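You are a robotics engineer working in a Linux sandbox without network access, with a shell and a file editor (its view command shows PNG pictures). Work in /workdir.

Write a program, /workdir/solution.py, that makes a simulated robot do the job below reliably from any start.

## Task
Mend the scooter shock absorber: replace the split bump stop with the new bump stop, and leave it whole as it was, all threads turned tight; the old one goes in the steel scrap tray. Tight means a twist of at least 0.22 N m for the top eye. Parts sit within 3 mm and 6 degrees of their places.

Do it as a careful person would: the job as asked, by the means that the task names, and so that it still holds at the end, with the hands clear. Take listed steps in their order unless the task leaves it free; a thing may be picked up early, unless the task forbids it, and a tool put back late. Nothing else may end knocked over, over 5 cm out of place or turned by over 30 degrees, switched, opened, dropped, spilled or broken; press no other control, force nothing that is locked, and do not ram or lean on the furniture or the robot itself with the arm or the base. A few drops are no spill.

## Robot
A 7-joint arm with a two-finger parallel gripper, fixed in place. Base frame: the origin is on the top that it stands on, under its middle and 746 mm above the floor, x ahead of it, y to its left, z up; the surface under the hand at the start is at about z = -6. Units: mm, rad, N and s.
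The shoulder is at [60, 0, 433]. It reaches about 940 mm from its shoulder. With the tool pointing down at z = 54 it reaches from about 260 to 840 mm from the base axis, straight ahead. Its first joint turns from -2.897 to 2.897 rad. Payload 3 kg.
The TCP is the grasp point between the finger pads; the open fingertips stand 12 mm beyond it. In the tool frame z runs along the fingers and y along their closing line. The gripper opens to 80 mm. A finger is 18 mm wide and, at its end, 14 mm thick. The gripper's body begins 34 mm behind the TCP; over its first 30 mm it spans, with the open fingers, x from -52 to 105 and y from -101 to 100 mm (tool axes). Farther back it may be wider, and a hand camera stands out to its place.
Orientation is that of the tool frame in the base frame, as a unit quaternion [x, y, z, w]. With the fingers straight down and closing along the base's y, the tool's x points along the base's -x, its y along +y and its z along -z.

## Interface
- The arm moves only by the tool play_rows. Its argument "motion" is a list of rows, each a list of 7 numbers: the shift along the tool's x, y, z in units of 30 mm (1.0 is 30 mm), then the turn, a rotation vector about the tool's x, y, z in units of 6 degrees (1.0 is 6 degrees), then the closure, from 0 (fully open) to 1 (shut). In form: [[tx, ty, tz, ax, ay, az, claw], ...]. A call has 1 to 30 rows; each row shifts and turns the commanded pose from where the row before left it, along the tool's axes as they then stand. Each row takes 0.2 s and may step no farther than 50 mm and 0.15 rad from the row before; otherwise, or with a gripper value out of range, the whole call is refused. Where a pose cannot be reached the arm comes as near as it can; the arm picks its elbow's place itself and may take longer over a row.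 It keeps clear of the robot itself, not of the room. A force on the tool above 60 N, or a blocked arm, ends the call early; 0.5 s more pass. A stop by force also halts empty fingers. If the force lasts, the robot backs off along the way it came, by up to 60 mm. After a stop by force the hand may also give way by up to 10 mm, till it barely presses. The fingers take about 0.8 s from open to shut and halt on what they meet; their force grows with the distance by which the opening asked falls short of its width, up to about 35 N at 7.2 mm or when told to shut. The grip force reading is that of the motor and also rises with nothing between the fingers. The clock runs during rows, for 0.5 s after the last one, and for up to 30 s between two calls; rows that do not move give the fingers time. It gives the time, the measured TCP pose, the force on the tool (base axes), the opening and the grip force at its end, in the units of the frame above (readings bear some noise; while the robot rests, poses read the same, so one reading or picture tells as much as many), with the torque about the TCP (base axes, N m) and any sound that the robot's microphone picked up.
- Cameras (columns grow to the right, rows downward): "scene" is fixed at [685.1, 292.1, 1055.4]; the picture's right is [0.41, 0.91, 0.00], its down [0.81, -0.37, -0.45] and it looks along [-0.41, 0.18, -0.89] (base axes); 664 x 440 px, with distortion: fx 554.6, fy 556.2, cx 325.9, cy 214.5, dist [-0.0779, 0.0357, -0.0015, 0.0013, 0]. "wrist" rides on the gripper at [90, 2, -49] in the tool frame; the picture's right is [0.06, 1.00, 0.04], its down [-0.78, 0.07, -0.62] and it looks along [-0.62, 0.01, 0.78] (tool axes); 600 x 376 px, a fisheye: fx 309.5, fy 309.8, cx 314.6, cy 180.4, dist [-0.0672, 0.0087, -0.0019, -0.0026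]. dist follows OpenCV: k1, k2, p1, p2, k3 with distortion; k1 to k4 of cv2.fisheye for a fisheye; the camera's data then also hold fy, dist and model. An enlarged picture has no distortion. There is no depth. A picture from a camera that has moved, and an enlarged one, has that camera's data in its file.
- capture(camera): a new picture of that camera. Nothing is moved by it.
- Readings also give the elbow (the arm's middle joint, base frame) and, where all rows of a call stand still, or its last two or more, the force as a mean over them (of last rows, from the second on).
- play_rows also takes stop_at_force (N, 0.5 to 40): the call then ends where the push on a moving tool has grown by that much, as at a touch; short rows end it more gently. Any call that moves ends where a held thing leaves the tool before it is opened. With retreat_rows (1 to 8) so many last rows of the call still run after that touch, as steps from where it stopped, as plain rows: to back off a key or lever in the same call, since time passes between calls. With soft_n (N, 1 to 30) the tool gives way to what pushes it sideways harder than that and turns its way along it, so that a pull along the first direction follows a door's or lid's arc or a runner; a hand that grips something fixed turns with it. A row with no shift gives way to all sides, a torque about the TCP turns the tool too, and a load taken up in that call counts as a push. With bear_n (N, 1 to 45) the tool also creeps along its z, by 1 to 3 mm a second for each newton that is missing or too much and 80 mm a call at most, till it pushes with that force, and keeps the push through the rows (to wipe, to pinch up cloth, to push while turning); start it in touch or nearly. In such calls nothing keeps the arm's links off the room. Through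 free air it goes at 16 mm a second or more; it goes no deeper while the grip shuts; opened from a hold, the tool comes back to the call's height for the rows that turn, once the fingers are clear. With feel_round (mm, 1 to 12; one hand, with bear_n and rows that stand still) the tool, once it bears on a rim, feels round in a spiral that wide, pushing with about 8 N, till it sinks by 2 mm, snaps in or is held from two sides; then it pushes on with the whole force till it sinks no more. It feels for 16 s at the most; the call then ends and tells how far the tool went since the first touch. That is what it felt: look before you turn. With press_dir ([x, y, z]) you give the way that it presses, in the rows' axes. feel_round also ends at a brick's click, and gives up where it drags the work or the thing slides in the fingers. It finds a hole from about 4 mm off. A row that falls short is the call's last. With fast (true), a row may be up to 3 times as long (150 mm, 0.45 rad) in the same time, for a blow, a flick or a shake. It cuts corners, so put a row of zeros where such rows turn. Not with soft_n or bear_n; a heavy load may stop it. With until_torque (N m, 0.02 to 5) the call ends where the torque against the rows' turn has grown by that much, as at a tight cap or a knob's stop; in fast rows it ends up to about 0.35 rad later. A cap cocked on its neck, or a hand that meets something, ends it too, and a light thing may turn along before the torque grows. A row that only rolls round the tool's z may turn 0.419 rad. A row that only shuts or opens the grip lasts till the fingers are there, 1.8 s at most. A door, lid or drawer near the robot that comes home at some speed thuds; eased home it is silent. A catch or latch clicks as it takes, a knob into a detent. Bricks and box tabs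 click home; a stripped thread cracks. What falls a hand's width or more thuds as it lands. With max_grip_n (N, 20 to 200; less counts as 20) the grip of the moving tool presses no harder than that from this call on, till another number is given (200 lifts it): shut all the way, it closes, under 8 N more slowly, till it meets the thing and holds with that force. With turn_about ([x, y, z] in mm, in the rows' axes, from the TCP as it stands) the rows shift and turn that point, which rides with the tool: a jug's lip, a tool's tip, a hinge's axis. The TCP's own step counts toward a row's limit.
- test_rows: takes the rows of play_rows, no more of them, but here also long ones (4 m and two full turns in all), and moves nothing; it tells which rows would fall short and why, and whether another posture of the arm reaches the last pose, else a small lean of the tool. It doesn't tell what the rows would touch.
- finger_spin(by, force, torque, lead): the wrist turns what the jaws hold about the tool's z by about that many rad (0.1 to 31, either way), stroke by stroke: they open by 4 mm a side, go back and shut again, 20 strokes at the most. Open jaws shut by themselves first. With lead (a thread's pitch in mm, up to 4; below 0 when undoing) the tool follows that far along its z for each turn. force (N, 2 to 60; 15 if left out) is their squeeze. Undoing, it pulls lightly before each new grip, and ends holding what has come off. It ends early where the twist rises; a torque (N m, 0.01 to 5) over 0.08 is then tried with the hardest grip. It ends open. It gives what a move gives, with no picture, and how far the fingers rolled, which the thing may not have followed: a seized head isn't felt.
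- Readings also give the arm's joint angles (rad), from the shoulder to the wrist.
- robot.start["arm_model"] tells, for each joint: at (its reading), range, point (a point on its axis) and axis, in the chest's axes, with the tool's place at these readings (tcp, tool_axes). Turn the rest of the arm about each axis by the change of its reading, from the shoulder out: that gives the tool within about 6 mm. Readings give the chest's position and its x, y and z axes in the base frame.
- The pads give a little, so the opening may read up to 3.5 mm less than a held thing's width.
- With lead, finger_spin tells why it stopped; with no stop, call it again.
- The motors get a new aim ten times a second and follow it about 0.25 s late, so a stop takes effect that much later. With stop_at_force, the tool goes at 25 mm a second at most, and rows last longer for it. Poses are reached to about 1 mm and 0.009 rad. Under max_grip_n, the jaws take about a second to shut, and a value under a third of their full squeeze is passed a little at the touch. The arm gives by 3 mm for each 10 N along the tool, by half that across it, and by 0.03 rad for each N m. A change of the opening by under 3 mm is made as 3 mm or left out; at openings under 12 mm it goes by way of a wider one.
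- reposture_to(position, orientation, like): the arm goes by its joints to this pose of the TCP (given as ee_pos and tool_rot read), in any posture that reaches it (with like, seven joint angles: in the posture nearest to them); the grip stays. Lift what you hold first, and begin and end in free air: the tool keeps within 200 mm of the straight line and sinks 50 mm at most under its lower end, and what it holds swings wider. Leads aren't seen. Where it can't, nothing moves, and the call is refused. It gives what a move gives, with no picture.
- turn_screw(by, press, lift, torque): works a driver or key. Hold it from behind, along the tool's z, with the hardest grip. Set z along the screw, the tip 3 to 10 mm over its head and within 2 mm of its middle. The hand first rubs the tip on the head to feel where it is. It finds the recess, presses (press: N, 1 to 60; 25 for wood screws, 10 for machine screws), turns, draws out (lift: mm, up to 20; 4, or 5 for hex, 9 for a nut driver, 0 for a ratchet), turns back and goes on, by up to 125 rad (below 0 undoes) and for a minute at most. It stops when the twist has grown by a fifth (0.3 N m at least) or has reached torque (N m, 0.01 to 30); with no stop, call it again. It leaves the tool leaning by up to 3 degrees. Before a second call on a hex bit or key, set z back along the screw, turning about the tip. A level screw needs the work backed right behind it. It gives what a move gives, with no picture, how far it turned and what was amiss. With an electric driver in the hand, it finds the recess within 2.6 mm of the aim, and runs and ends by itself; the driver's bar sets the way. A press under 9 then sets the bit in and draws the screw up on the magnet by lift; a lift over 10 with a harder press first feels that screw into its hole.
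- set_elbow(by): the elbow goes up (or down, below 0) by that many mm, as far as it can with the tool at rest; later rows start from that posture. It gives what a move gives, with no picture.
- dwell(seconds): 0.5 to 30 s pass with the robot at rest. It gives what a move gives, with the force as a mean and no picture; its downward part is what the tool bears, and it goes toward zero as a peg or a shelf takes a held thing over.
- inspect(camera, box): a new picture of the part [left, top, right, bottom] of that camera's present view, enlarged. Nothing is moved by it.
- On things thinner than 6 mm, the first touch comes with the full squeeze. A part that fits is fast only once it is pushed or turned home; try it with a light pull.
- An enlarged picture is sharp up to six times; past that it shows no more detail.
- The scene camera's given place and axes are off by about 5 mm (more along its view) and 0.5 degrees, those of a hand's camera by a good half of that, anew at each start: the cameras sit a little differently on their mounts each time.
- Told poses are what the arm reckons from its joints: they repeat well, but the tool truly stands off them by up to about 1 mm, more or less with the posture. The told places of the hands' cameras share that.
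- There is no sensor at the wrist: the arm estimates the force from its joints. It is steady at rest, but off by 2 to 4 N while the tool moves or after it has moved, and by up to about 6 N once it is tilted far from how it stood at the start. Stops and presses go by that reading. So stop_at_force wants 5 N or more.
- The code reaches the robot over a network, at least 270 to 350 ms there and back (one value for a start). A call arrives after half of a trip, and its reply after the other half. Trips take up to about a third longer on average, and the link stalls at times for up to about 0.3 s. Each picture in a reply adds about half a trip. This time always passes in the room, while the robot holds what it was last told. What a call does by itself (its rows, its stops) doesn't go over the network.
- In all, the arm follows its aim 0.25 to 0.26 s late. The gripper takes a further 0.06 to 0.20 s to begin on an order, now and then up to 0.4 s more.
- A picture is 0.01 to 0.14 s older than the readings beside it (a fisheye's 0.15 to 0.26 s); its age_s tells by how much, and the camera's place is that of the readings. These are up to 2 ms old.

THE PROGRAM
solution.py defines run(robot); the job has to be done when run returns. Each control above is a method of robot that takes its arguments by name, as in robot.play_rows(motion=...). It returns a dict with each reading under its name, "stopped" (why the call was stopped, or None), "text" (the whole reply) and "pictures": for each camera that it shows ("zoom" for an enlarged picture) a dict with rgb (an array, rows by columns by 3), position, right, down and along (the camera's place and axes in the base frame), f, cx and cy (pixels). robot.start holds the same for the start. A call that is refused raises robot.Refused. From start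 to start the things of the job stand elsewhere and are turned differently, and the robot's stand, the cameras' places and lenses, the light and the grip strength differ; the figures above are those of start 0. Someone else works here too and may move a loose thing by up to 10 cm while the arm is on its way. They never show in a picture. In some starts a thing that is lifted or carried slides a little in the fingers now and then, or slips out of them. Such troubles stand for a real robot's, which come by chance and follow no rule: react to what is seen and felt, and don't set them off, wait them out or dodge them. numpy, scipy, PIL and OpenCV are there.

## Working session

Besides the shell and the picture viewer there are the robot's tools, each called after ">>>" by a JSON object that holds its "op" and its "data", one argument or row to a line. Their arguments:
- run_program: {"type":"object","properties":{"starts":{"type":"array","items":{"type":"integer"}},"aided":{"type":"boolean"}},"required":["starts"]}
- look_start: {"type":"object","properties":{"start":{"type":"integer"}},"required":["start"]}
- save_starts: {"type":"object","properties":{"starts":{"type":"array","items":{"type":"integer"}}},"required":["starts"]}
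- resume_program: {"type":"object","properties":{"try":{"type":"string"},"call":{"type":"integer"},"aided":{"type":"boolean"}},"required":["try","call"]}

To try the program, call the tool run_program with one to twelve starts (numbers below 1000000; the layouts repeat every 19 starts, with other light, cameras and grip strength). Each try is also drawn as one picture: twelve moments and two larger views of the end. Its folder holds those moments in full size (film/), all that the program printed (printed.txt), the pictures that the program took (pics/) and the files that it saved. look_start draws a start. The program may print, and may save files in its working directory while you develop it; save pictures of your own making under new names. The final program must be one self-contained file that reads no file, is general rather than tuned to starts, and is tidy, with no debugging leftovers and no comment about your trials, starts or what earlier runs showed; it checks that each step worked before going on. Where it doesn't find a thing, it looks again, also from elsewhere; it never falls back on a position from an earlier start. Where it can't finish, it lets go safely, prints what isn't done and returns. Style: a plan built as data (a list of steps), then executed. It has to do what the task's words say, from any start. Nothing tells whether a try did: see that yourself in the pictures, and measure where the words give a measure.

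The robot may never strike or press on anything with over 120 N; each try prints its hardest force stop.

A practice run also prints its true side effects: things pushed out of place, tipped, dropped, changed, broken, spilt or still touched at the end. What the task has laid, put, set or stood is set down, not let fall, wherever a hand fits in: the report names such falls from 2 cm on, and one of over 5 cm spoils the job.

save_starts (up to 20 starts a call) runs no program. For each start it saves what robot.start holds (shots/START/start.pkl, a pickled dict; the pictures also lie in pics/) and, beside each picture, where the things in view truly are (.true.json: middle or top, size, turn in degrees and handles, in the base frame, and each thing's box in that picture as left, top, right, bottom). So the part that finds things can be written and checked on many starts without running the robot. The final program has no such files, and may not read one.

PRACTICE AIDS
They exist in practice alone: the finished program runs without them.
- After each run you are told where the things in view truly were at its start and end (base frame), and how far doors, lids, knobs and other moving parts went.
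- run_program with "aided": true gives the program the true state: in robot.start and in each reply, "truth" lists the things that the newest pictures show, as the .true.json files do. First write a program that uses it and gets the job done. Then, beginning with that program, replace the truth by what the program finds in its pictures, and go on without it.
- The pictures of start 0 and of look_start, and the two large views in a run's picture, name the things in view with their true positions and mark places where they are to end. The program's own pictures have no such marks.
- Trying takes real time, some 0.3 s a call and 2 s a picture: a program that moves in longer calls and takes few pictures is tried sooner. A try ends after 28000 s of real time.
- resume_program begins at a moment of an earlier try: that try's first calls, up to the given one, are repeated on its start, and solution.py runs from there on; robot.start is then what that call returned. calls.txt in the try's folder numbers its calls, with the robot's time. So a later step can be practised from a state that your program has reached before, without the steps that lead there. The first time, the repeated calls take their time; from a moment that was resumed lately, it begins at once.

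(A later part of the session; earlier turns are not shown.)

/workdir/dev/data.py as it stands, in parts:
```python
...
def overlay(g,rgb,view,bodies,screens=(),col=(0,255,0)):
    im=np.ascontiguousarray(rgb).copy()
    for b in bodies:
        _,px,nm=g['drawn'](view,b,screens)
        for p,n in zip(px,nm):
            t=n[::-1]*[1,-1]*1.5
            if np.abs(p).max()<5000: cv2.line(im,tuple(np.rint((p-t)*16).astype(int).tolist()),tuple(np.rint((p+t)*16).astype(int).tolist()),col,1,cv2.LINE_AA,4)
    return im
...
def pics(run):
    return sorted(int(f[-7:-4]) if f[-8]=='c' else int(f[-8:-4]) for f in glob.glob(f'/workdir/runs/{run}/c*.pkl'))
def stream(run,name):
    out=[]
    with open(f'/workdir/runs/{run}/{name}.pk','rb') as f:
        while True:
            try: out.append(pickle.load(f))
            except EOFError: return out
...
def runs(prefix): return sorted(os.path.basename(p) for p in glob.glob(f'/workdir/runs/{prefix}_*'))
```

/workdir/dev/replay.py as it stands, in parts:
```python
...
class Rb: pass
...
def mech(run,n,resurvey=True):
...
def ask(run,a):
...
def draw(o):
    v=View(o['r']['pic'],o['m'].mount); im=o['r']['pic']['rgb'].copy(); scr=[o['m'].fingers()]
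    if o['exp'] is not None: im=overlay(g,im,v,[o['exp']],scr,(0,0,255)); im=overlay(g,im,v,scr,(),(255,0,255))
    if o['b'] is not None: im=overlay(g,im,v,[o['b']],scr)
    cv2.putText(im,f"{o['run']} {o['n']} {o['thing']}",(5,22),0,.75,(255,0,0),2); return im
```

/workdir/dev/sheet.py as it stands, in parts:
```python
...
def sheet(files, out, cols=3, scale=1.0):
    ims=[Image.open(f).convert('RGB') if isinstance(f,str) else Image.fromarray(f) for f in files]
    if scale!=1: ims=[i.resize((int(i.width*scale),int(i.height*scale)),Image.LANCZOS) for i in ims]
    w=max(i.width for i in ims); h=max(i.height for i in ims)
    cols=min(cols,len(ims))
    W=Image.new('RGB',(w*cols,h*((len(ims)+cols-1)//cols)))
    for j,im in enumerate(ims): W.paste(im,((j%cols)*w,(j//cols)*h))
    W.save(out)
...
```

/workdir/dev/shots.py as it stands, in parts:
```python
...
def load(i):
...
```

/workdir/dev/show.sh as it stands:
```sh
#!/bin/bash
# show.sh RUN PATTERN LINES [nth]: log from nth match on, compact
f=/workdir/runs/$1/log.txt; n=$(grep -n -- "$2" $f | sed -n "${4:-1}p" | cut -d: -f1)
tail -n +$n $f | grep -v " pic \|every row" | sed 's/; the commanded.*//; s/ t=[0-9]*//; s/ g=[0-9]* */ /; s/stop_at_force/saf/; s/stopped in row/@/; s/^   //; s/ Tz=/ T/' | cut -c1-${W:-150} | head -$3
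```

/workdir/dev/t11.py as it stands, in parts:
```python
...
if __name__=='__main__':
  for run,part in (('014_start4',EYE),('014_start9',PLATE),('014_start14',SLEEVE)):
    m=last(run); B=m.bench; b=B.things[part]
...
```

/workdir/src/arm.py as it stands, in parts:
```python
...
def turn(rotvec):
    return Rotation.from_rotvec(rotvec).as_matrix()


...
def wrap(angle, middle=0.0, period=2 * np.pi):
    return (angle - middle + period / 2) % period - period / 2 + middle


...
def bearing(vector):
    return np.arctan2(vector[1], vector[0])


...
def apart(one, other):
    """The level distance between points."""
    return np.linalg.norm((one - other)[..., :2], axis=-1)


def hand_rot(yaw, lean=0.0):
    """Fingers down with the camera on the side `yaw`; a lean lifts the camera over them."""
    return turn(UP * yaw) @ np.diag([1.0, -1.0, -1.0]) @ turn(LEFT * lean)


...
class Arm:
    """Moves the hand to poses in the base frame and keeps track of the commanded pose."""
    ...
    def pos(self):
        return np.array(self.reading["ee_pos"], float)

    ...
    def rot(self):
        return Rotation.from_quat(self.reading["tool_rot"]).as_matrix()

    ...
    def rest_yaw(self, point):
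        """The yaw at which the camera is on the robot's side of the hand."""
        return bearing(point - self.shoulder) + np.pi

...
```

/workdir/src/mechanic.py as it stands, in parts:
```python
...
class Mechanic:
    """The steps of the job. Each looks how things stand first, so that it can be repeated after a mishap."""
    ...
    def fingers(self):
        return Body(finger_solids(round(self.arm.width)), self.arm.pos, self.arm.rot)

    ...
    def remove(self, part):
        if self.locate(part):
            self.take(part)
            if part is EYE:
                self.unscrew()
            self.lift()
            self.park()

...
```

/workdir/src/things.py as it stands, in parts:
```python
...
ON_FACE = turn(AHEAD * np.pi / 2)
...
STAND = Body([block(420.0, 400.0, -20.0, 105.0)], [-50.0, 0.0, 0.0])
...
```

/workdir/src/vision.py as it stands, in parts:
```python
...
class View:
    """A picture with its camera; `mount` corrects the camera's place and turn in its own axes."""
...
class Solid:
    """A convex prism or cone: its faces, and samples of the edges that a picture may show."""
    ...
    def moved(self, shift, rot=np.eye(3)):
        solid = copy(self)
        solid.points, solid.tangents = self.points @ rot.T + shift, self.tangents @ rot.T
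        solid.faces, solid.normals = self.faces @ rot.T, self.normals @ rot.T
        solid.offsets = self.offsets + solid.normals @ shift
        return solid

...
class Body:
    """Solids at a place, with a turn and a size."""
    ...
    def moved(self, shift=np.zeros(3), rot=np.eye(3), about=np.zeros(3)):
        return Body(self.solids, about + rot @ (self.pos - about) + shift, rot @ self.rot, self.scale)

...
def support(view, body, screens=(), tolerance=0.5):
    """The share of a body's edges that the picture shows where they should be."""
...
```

```bash
cd /workdir/dev && cat > t12.py <<'E'
from replay import *
# wrist direction stats
def fk(model,q):
    R=np.eye(3); t=np.zeros(3); P=[];A=[]
    for a0,p,ax,qq in zip(model['at'],model['point'],model['axis'],q):
        p=R@np.array(p)+t; ax=R@np.array(ax); P.append(p);A.append(ax); S=turn(ax*(qq-a0)); R=S@R; t=S@(t-p)+p
    return np.array(P),np.array(A),R@np.array(model['tcp'])+t
dev=[]
for run in runs('014'):
    st=pickle.load(open(f'/workdir/runs/{run}/start.pk','rb')); rb=Rb(); rb.start=st; arm=Arm(rb)
    for n in pics(run):
        r=pickle.load(open(f'/workdir/runs/{run}/c{n:03d}.pkl','rb'))
        P,A,t=fk(st['arm_model'],r['q']); P+=st['chest position']; pos=np.array(r['pos']); rot=Rotation.from_quat(r['quat']).as_matrix()
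        d=np.cross(A[5],rot[:,2]); d*=np.sign(d@(P[5]-pos))
        if pos[2]<150: dev.append((np.degrees(wrap(bearing(d)-arm.rest_yaw(pos))),(P[5]-pos)@d,(P[5]-pos)@rot[:,2],np.degrees(np.arccos(-rot[2,2])),r['q'][2]))
dev=np.array(dev); print(np.percentile(dev,[0,5,50,95,100],axis=0)); print(dev[np.abs(dev[:,0])>12])
ims=[]
for s in (0,3,5,9,21,30):
    st=pickle.load(open(f'/workdir/shots/{s}/start.pkl','rb')); rb=Rb(); rb.start=st; m=Mechanic(rb); arm=m.arm
    v=View(st['pictures']['scene']); rot=hand_rot(arm.rest_yaw(arm.pos))
    b=Body([Solid(46,-295,-105),Solid(52,-130,130).moved(np.array([88,0,-210.]),ON_FACE)],arm.pos,rot)
    ims.append(overlay(g,st['pictures']['scene']['rgb'],v,[b,STAND]))
os.remove('a.png'); sheet(ims,'a.png',2,1)
E
python3 t12.py
```

```text
[[ -62.2   87.1 -207.7    nan   -0.3]
 [ -45.4   87.4 -207.5    nan   -0. ]
 [  28.7   88.  -207.     nan    0.3]
 [  58.7   88.6 -206.5    nan    2.5]
 [  80.8   89.  -206.2    nan    2.6]]
[[  52.4   88.1 -207.1    0.1    0.3]
 [  45.8   88.1 -207.     0.1    0.4]
 [  40.1   88.3 -206.9    0.4    0.3]
 [  39.6   88.  -207.     0.4    0.4]
 [  32.3   88.5 -207.     0.3    0.6]
 [  30.7   88.  -206.9    0.3    0.6]
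 [  62.9   88.2 -206.8    0.6    0.5]
 [  58.8   88.1 -207.3    0.6    0.5]
 [ -49.6   89.  -206.5    0.5    2.6]
 [ -50.    87.9 -206.8    0.5    2.5]
 [ -21.8   88.2 -207.2    0.1    2.4]
 [ -22.    87.6 -207.4    0.2    2.4]
 [ -22.5   88.2 -207.1    0.     2.4]
 [ -49.5   88.1 -207.1   14.5    2.4]
 [ -47.9   88.  -206.7    0.3    2.5]
 [ -59.1   88.3 -207.2    0.2    2.5]
 [ -35.8   87.6 -207.5    0.6    2.4]
 [ -46.5   87.4 -206.9    0.4    2.5]
 [ -54.1   88.2 -207.2    0.3    2.5]
 [  56.2   88.  -207.1    0.5    0.1]
 [  48.8   88.  -206.9    0.3    0.2]
 [  38.6   88.6 -206.6    0.1    0.3]
 [  37.2   88.2 -207.3    0.4    0.3]
 [  41.5   88.7 -206.7    0.4   -0. ]
 [  36.4   88.1 -207.1    0.3    0.1]
 [  34.6   87.8 -206.9    0.3    0.3]
 [  32.3   88.  -207.2    0.3    0.4]
 [  19.9   87.8 -207.5    0.2    0.1]
 [  19.6   88.2 -206.9    0.3    0.1]
 [  17.9   87.9 -207.5    0.3    0.3]
 [  18.4   87.4 -206.5    0.3    0.3]
 [  28.2   88.2 -206.7    0.     0.3]
 [  21.6   88.5 -206.6    0.1    0.1]
 [  33.4   88.  -207.1    0.1    0.4]
 [  41.6   88.4 -207.     0.3    0.2]
 [  27.    87.8 -207.1    0.3    0.2]
 [  33.4   87.8 -206.8    0.1    0.1]
 [  41.1   88.2 -207.1    0.2    0. ]
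 [  37.1   87.8 -207.     0.2    0.1]
 [  19.5   88.7 -206.9    0.1    0.2]
 [  18.9   87.9 -206.8    0.3    0.2]
 [  35.2   87.8 -207.1    0.2   -0.1]
 [  32.3   87.7 -206.8    0.2    0. ]
 [  23.7   87.8 -207.3    0.2    0.4]
 [  23.4   88.1 -206.9    0.1    0.5]
 [  37.5   87.6 -206.8    0.     0.1]
 [  36.1   88.3 -206.5    0.     0.1]
 [  18.4   88.1 -207.4    0.1    0.5]
 [  18.2   87.8 -206.4    0.1    0.4]
 [  23.3   87.9 -207.5    0.2    0.6]
 [  40.3   87.5 -207.4    0.3    0.1]
 [  25.3   88.1 -206.6    0.1    0.5]
 [  41.7   88.1 -207.1    0.1    0.1]
 [  28.6   88.  -206.8    0.2    0.3]
 [  48.7   88.7 -206.5    0.1    0.3]
 [  13.2   87.8 -207.4    0.2    0.2]
 [  13.3   88.2 -206.6    0.2    0.2]
 [  16.    88.2 -206.8    0.1    0. ]
 [  15.    87.9 -207.     0.2    0.1]
 [  14.5   88.  -206.9    0.1    0.2]
 [  14.2   88.  -207.1    0.2    0.2]
 [  37.2   87.8 -207.1    0.2    0. ]
 [  17.1   88.2 -206.7    0.3    0.2]
 [  21.7   87.7 -207.3    0.2    0.1]
 [  14.9   88.2 -206.5    0.     0.3]
 [  19.9   87.6 -207.5    0.2    0.3]
 [  19.5   87.4 -207.    23.1   -0.1]
 [  54.6   88.5 -206.7    0.1    0.3]
 [  48.2   87.9 -207.     0.1    0.4]
 [  39.4   88.6 -207.     0.3    0.4]
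 [  38.    87.9 -207.2    0.3    0.4]
 [ -54.9   88.4 -206.6    0.2    2.5]
 [ -50.2   88.  -206.7    0.2    2.5]
 [  60.6   87.5 -207.     0.2    0.5]
 [  59.6   87.4 -206.9    0.1    0.5]
 [  19.9   88.3 -206.2    0.1    0.6]
 [  19.3   88.2 -206.6    0.1    0.5]
 [  20.3   87.9 -207.4    0.3    0.5]
 [  58.4   87.5 -207.2    0.3    0.4]
 [  21.7   88.4 -206.7    0.3    0.3]
 [  20.3   88.2 -206.6    0.3    0.3]
 [  53.5   88.3 -206.9    0.4   -0.3]
 [  52.9   88.5 -206.6    0.3   -0.3]
 [  39.9   87.2 -207.2    0.1    0.1]
 [  34.3   87.9 -206.7    0.3    0.3]
 [  45.6   88.6 -207.     0.3    0.4]
 [  42.    88.5 -206.7    0.3    0.4]
 [  20.8   87.9 -207.1    0.2    0.4]
 [  20.8   87.7 -207.7    0.3    0.4]
 [  19.2   87.7 -207.2    0.2    0.2]
 [  19.4   87.9 -206.5    0.2    0.2]
 [  12.6   87.8 -207.1   14.3    0.4]
 [  17.2   87.3 -207.2    0.3    0.3]
 [  37.9   88.4 -206.6    0.6    0.3]
 [  33.8   87.7 -207.     0.6    0.2]
 [  80.8   88.1 -206.9    0.8    0.1]
 [  30.6   88.2 -206.9    1.4    0.5]
 [  50.3   87.9 -207.3    0.    -0.1]
 [  43.2   88.  -207.1    0.     0.1]
 [  34.7   87.8 -207.     0.1    0.2]
 [  33.1   87.5 -206.6    0.1    0.2]
 [  44.3   87.3 -206.9    0.4    0.4]
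 [  38.2   87.8 -207.2    0.4    0.5]
 [  37.5   87.7 -207.1    0.2    0.5]
 [  35.4   87.8 -207.2    0.1    0.5]
 [  28.2   87.5 -206.9    0.5    0.3]
 [  27.2   87.3 -207.2    0.3    0.3]
 [  19.7   87.8 -207.1    0.1    0.5]
 [  19.2   87.9 -206.6    0.2    0.5]
 [  19.1   88.5 -206.8    0.3    0.4]
 [  26.4   87.6 -207.     0.2    0.3]
 [  35.5   88.5 -206.7    0.1    0.5]
 [  40.2   87.4 -207.     0.3    0.5]
 [  38.5   87.1 -207.     0.1    0.3]
 [  53.4   88.  -207.     0.2    0.3]
 [  61.    87.8 -206.9    0.1    0.3]
 [  53.3   87.9 -207.     0.2    0.4]
 [  36.3   88.2 -206.8    0.3    0.5]
 [  35.3   87.3 -207.1    0.2    0.5]
 [  25.8   87.5 -207.3    0.3    0.6]
 [  24.8   88.3 -206.8    0.3    0.6]
 [  22.7   88.  -207.     0.3   -0.1]
 [  22.1   88.  -207.4    0.1   -0. ]
 [  35.1   87.9 -207.     0.3   -0. ]
 [  19.6   87.6 -207.1    0.1    0. ]
 [  40.3   87.9 -207.     0.2   -0. ]
 [  38.1   88.6 -207.2    0.3    0. ]
 [  52.2   88.3 -207.1    0.1    0. ]
 [  42.    88.2 -206.7    0.4    0.2]
 [  35.1   88.3 -206.9    0.3    0.4]
 [  33.1   88.2 -206.9    0.3    0.5]
 [  31.5   88.4 -207.4    0.2    0.5]
 [  32.2   88.1 -207.3    0.2    0.5]
 [  26.8   88.5 -206.9   14.2    0.6]
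 [  28.9   87.7 -207.5    0.2    0.5]
 [  29.4   88.7 -206.7    0.3    0.5]
 [  35.4   87.9 -207.4    0.3    0.5]
 [  51.9   88.5 -206.8    0.     0.4]
 [ -62.2   88.2 -207.4    0.1    2.5]
 [  14.5   87.9 -206.9    0.2    0.3]
 [  14.    87.7 -207.3    0.2    0.3]
 [  27.6   88.6 -206.7    0.1    0.1]
 [  26.7   88.2 -207.1    0.1    0.1]
 [  13.1   88.  -207.     0.1    0.2]
 [  12.4   88.  -206.8    0.1    0.2]
 [  22.4   87.9 -206.8    0.2    0.3]
 [  21.3   88.2 -207.3    0.2    0.3]
 [  34.8   87.7 -207.1    0.3   -0.1]
 [  33.7   88.7 -206.7    0.1   -0.1]
 [  15.3   87.6 -207.4   11.4    0.2]
 [  55.4   88.2 -206.7    0.2    0.1]
 [  33.3   88.  -206.9    0.2    0.6]
 [  24.3   87.8 -207.5    0.4    0.5]
 [  49.1   88.4 -206.8    0.5    0.3]
 [  25.3   88.6 -206.5    0.7    0.5]
 [  49.2   88.1 -207.     0.1   -0. ]
 [  43.2   88.  -206.9    0.1    0.1]
 [  38.5   88.6 -206.9    0.3    0.2]
 [  36.9   88.4 -207.     0.2    0.3]
 [  28.7   87.8 -206.8    0.1    0.5]
 [  27.    87.7 -207.2    0.1    0.5]
 [  29.8   88.1 -207.4    0.1    0.5]
 [  28.4   88.2 -206.4    0.1    0.5]
 [  43.    87.9 -206.6    0.3    0.2]
 [  40.7   88.  -206.9    0.6    0.2]
 [  17.9   88.6 -206.4    0.1    0.6]
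 [  17.4   87.9 -207.5    0.1    0.5]
 [  41.2   87.6 -207.3   11.4    0.2]
 [  38.9   88.3 -207.2    0.2    0.2]
 [  26.    88.6 -206.8    0.1    0.4]
 [  26.5   88.2 -207.     0.2    0.5]
 [  36.2   87.9 -207.2    0.     0.3]
 [  44.    88.  -207.2    0.4    0.1]
 [  37.7   88.2 -207.5    0.2    0.4]
 [  34.7   88.3 -207.     0.2    0.4]
 [  69.5   88.  -207.     0.3    0.4]
 [  66.2   88.  -206.5    0.2    0.4]
 [  50.5   88.4 -206.8    0.     0.4]
 [  44.5   88.  -207.1    nan    0.5]
 [  42.1   87.9 -207.1    0.3    0.5]
 [  40.3   88.9 -207.2    0.3    0.6]
 [  77.9   87.6 -207.5    0.4    0.4]
 [  75.6   88.5 -207.2    0.5    0.4]
 [ -29.5   87.9 -207.5    0.1    2.5]
 [ -30.7   88.4 -206.9    0.1    2.5]
 [ -36.1   88.1 -207.3    0.1    2.6]
 [  74.6   88.5 -206.8    0.2    0.3]
 [ -41.    88.  -207.2    0.3    2.5]
 [ -47.5   88.1 -206.9    0.2    2.5]
 [ -15.    88.2 -207.3    0.     0.1]]/workdir/dev/t12.py:15: RuntimeWarning: invalid value encountered in arccos
  if pos[2]<150: dev.append((np.degrees(wrap(bearing(d)-arm.rest_yaw(pos))),(P[5]-pos)@d,(P[5]-pos)@rot[:,2],np.degrees(np.arccos(-rot[2,2])),r['q'][2]))
```

View /workdir/dev/a.png

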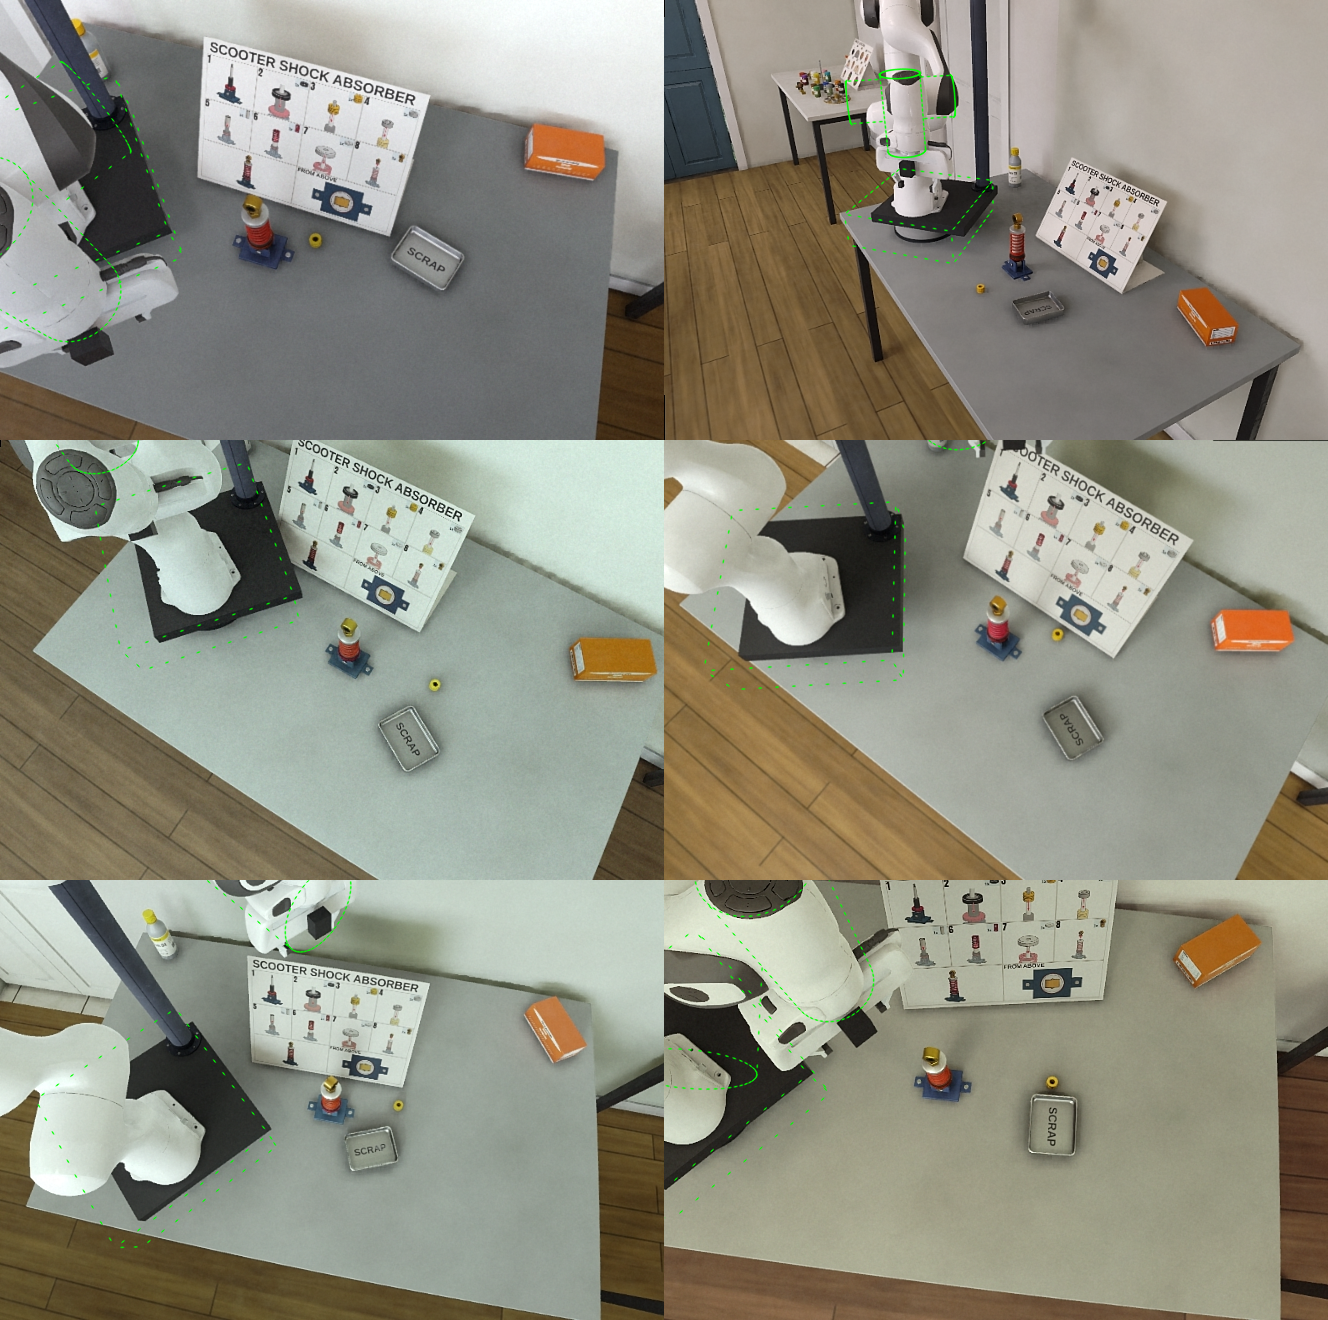

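```bash
cd /workdir/dev && cat > t13.py <<'E'
from replay import *
ims=[]
for run,ns in (('014_start14',None),('014_start4',None),('014_start6',None),('014_start13',None)):
    for a in stream(run,'asks'):
        if a['tag']=='TABLE':
            m,r=mech(run,a['n'],False)
            if apart(a['extra'],m.bench.tip)<90:
                v=View(r['pic'],m.mount); im=overlay(g,r['pic']['rgb'],v,[m.bench.strut]); cv2.putText(im,f"{run} {a['n']}",(5,22),0,.7,(255,0,0),2); ims.append(im)
for n in (8,10,12,14):
    m,r=mech('014_start14',n,False); v=View(r['pic'],m.mount); ims.append(overlay(g,r['pic']['rgb'],v,[m.bench.strut]))
print(len(ims)); os.remove('a.png'); sheet(ims[-12:],'a.png',4,.65)
E
python3 t13.py
```

```text
11
```

View /workdir/dev/a.png

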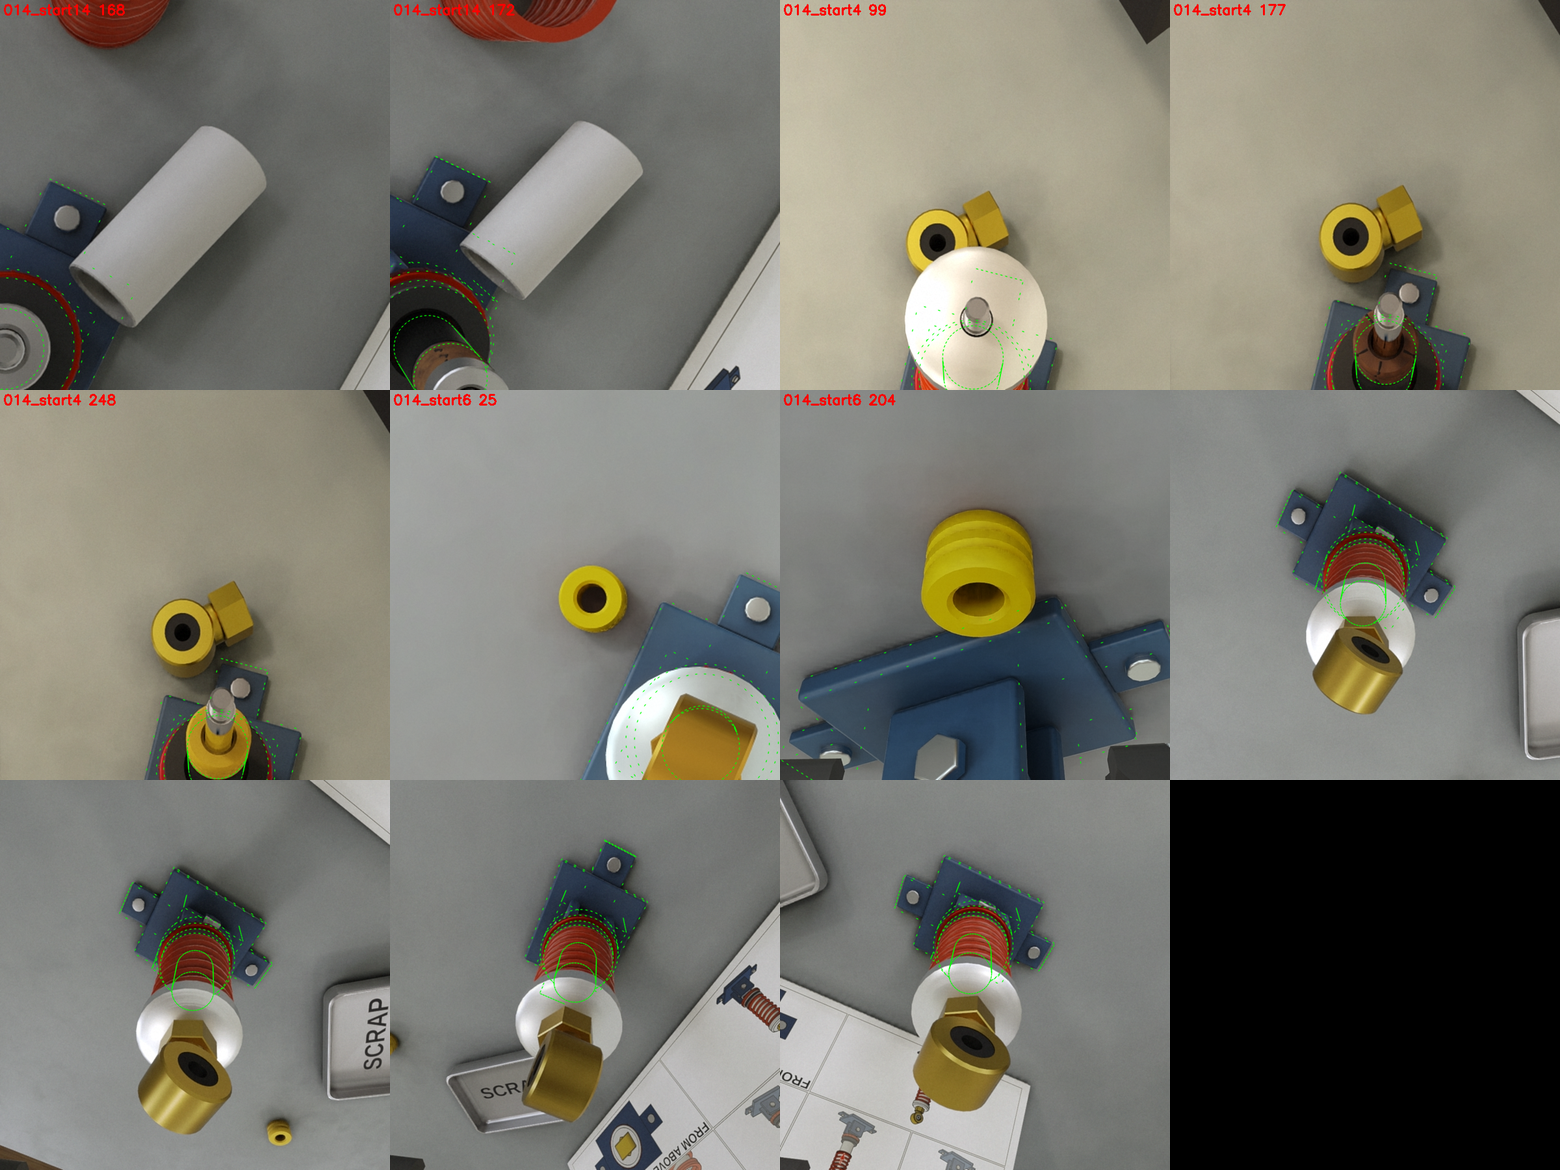

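```bash
cd /workdir && grep -B9 -A12 "STEPFAIL" runs/014_start3/log.txt | grep -v " pic " | cut -c1-330 | sed 's/ F=.*w=/ w=/'; echo; W=170 dev/show.sh 014_start13 "STEP screw the top" 34
```

```text
94 [3] t=168 p=[175.0,407.9,191.4] y=29.4 tl=0.3 w=20.2 g=52 
   # > lift
95 [4] stop_at_force=25 t=169 p=[175.7,408.4,205.6] y=29.4 tl=0.3 w=20.2 g=52 
   # > park
96 test_rows [24] every row is in reach
   # CHOSE [42.8,348.0,24.9] twist -0.05 lean -0.0 open 40 room 16
97 [30] t=176 p=[43.6,347.8,123.4] y=-89.9 tl=0.2 w=20.2 g=52 
98 [5] t=177 p=[43.5,348.1,119.2] y=-90.0 tl=0.2 w=20.2 g=52 out of reach,approached as far as the arm can: row 1 (row 1: the arm would meet the robot's body; short by 20.0 mm and 0.0 rad)
   # FAILED in park the hand was held up on its way: out of reach
   # STEPFAIL unscrew the top eye the hand was held up on its way: out of reach
   # > recover
   # > lift
99 [4] stop_at_force=25 t=179 p=[43.3,347.7,133.6] y=-90.0 tl=0.2 w=20.2 g=52 
   # > park
100 test_rows [5] would fall short: row 3, 4, 5 (row 3: the arm would meet the robot's body; short by 24.0 mm and 0.0 rad; another posture of the arm reaches the last pose)
101 test_rows [13] would fall short: row 11, 12, 13 (row 11: the arm would meet the robot's body; short by 12.0 mm and 0.0 rad; another posture of the arm reaches the last pose)
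102 test_rows [6] would fall short: row 4, 5, 6 (row 4: the arm would meet the robot's body; short by 27.0 mm and 0.0 rad; another posture of the arm reaches the last pose)
103 test_rows [13] every row is in reach
   # CHOSE [30.8,388.0,24.9] twist 0.19 lean -0.0 open 40 room 17
104 [25] t=187 p=[30.8,387.9,49.4] y=-75.0 tl=0.1 w=20.2 g=52 
   # HAND[0.3,0.2,0.4]0.3 top eye err [-0.3,0.3,0.2] yaw -75.0 tilt 0.4 (0.97, 0.78) true [31,387,41] yaw 105 tilt 0

# STEP screw the top eye on tight call 308 free_run 16.146021363602728
# > take top eye
# CHOSE [403.5,359.8,11.6] twist 0.16 lean -0.4 open 43 room 8
310 [17] p=[409.4,365.5,69.0] y=-124.7 tl=23.1 F=[-0.4,-0.7,1.1] T0.0 w=42.8 
# TABLE top eye err [-3.9,-4.7,0.5] yaw -121.6 tilt 82.5 (0.57, 0.89) true [408,366,7] yaw 56 tilt 86
# CHOSE [400.1,354.8,11.6] twist 0.21 lean -0.4 open 43 room 15
313 [6] p=[400.4,353.7,46.8] y=-121.5 tl=23.0 F=[0.5,-0.5,0.7] T0.14 w=42.8 
314 [6] saf=10 p=[400.4,354.2,26.0] y=-121.5 tl=23.0 F=[-0.4,-0.8,0.4] T0.17 w=42.8 
315 [3] saf=10 p=[400.0,354.9,21.1] y=-121.5 tl=23.0 F=[0.2,-0.4,2.0] T0.25 w=42.8 
316 [3] saf=10 p=[400.4,353.7,15.5] y=-122.0 tl=22.9 F=[0.3,0.6,0.4] T0.27 w=42.8 
317 [2] saf=10 p=[400.4,353.9,11.8] y=-122.0 tl=23.0 F=[-1.0,0.1,2.0] T0.15 w=42.8 
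318 [1] max_grip_n=200.0 p=[400.4,353.8,11.7] y=-122.0 tl=23.0 F=[-0.8,0.2,2.0] T0.14 w=18.9 
# > lift
319 [4] saf=25 p=[400.0,354.6,26.4] y=-122.0 tl=22.9 F=[-1.2,-1.2,-1.3] T-0.15 w=18.9 
# > put_on_rod
# CHOSE [321.8,457.5,173.6] twist 0.0 lean 1.04 open 35 room 100
321 [30] p=[322.4,456.3,213.4] y=-119.7 tl=59.3 F=[-3.1,0.6,-1.8] T0.29 w=18.9 
322 [4] p=[322.7,456.5,211.0] y=-119.6 tl=59.2 F=[-1.4,1.8,0.4] T0.35 w=18.9 
# HAND[-0.9,0.4,-3.8]13.2 top eye err [-0.8,-1.1,6.8] yaw -119.3 tilt 13.6 (0.72, 0.87) true [321,454,196] yaw 60 tilt 3
324 [7] p=[324.4,458.4,207.7] y=-119.7 tl=72.5 F=[-2.6,1.7,0.8] T0.52 w=18.9 
325 [3] saf=10 p=[324.4,459.1,199.9] y=-119.6 tl=72.6 F=[-1.3,-0.2,-0.1] T0.35 w=18.9 
326 [3] saf=10 p=[323.6,459.6,194.9] y=-120.2 tl=73.0 F=[-2.3,1.1,1.6] T0.46 w=18.9 
327 [3] saf=10 p=[324.5,460.1,189.7] y=-119.5 tl=72.4 F=[-4.3,1.5,2.5] T0.69 w=18.9 
328 [8] saf=8 p=[324.5,460.2,189.7] y=-119.7 tl=72.5 F=[-4.7,1.8,1.0] T0.68 w=18.9 @ 3: touch
329 [3] bear_n=8 feel_round=3 press_dir=[-0.9546198793630473,-0.0010685779189323226,0.2978250225654508] p=[324.6,461.6,183.7] y=-119.6 tl=71.2 F=[-2.6,-0.4,3.4] T0.28 w=1
330 [6] saf=8 p=[324.6,461.6,183.7] y=-119.6 tl=71.2 F=[-2.4,-0.3,3.7] T0.26 w=18.9 @ 3: touch
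331 [3] bear_n=8 feel_round=3 press_dir=[-0.946881773753629,-0.0033113907041104618,0.32156483207089887] p=[324.3,461.3,183.7] y=-119.1 tl=70.4 F=[-3.5,1.2,0.3] T0.37 w=18
332 [6] saf=8 p=[324.3,461.3,183.7] y=-119.0 tl=70.4 F=[-3.2,0.5,0.1] T0.37 w=18.9 @ 3: touch
333 [3] bear_n=8 feel_round=3 press_dir=[-0.9420711008393431,-0.011830112613379462,0.33520454859518645] p=[324.2,460.4,183.7] y=-118.6 tl=69.4 F=[-4.1,0.6,0.8] T0.37 w=18
334 [6] p=[324.3,460.5,209.0] y=-119.6 tl=73.0 F=[-2.8,0.7,-0.4] T0.36 w=18.9 
# HAND[-3.6,0.2,-1.2]1.5 top eye err [0.6,0.8,4.0] yaw -119.5 tilt 1.3 (0.74, 0.9) true [321,456,195] yaw 60 tilt 10
336 [6] p=[323.4,459.0,209.8] y=-119.6 tl=74.7 F=[-2.5,1.8,-0.7] T0.41 w=18.9 
337 [3] saf=10 p=[323.3,459.2,202.1] y=-119.6 tl=74.7 F=[-1.6,0.4,0.5] T0.45 w=18.9 
338 [2] saf=10 p=[322.9,458.1,198.3] y=-119.8 tl=74.2 F=[-2.2,1.2,-0.8] T0.43 w=18.9 
```

```bash
cd /workdir/dev && cat > t14.py <<'E'
"""t14.py RUN n n ... : refit and draw these asks"""
from replay import *
ims=[]
for a in sys.argv[1:]:
    if '_' in a: run=a; asks={x['n']:x for x in stream(run,'asks')}; continue
    o=ask(run,asks[int(a)]); ims.append(draw(o)); b=o['b']
    print(run,a,o['tag'],o['thing'],o['err'],o['dt'],None if b is None else round(support(View(o['r']['pic'],o['m'].mount),b,[o['m'].fingers()]),2), o['t'] and (o['t']['tilt'],o['t']['size']))
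os.remove('a.png'); sheet(ims,'a.png',int(os.environ.get('C',3)),float(os.environ.get('S',.85)))
E
python3 t14.py 014_start13 311 323 335 014_start4 177 248; grep "TABLE top eye" ../runs/014_start4/log.txt ../runs/014_start13/log.txt
```

```text
014_start13 311 TABLE top eye [ 3.8 -0.  -2.3] 3.494077501161456 0.87 (86, [28.0, 22.0, 44.0])
014_start13 323 HAND top eye [-2.1 -0.1 -8.4] 10.762731977729022 0.83 (3, [28.0, 22.0, 44.0])
014_start13 335 HAND top eye [ 0.1 -0.1 -4.6] 3.604361495968374 0.72 (10, [28.0, 22.0, 44.0])
014_start4 177 TABLE top eye [-0.5  0.2  0.3] 0.18083718880663469 0.87 (93, [31.0, 24.0, 47.0])
014_start4 248 TABLE top eye [-0.3  0.2  0.5] 0.18083718880663469 0.87 (93, [31.0, 24.0, 47.0])
../runs/014_start4/log.txt:   # TABLE top eye err [0.1,0.6,-0.5] yaw 80.1 tilt 92.8 (0.69, 0.56) true [244,214,4] yaw -100 tilt 93
../runs/014_start4/log.txt:   # TABLE top eye err [0.0,-0.7,-0.4] yaw 87.7 tilt 92.8 (0.72, 0.76) true [244,214,4] yaw -100 tilt 93
../runs/014_start4/log.txt:   # TABLE top eye err [0.0,0.4,-0.6] yaw 80.0 tilt 92.8 (0.87, 0.74) true [244,214,4] yaw -100 tilt 93
../runs/014_start13/log.txt:   # TABLE top eye err [-0.1,0.1,1.2] yaw -124.6 tilt 82.5 (0.82, 0.85) true [408,366,7] yaw 56 tilt 86
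../runs/014_start13/log.txt:   # TABLE top eye err [-3.9,-4.7,0.5] yaw -121.6 tilt 82.5 (0.57, 0.89) true [408,366,7] yaw 56 tilt 86
```

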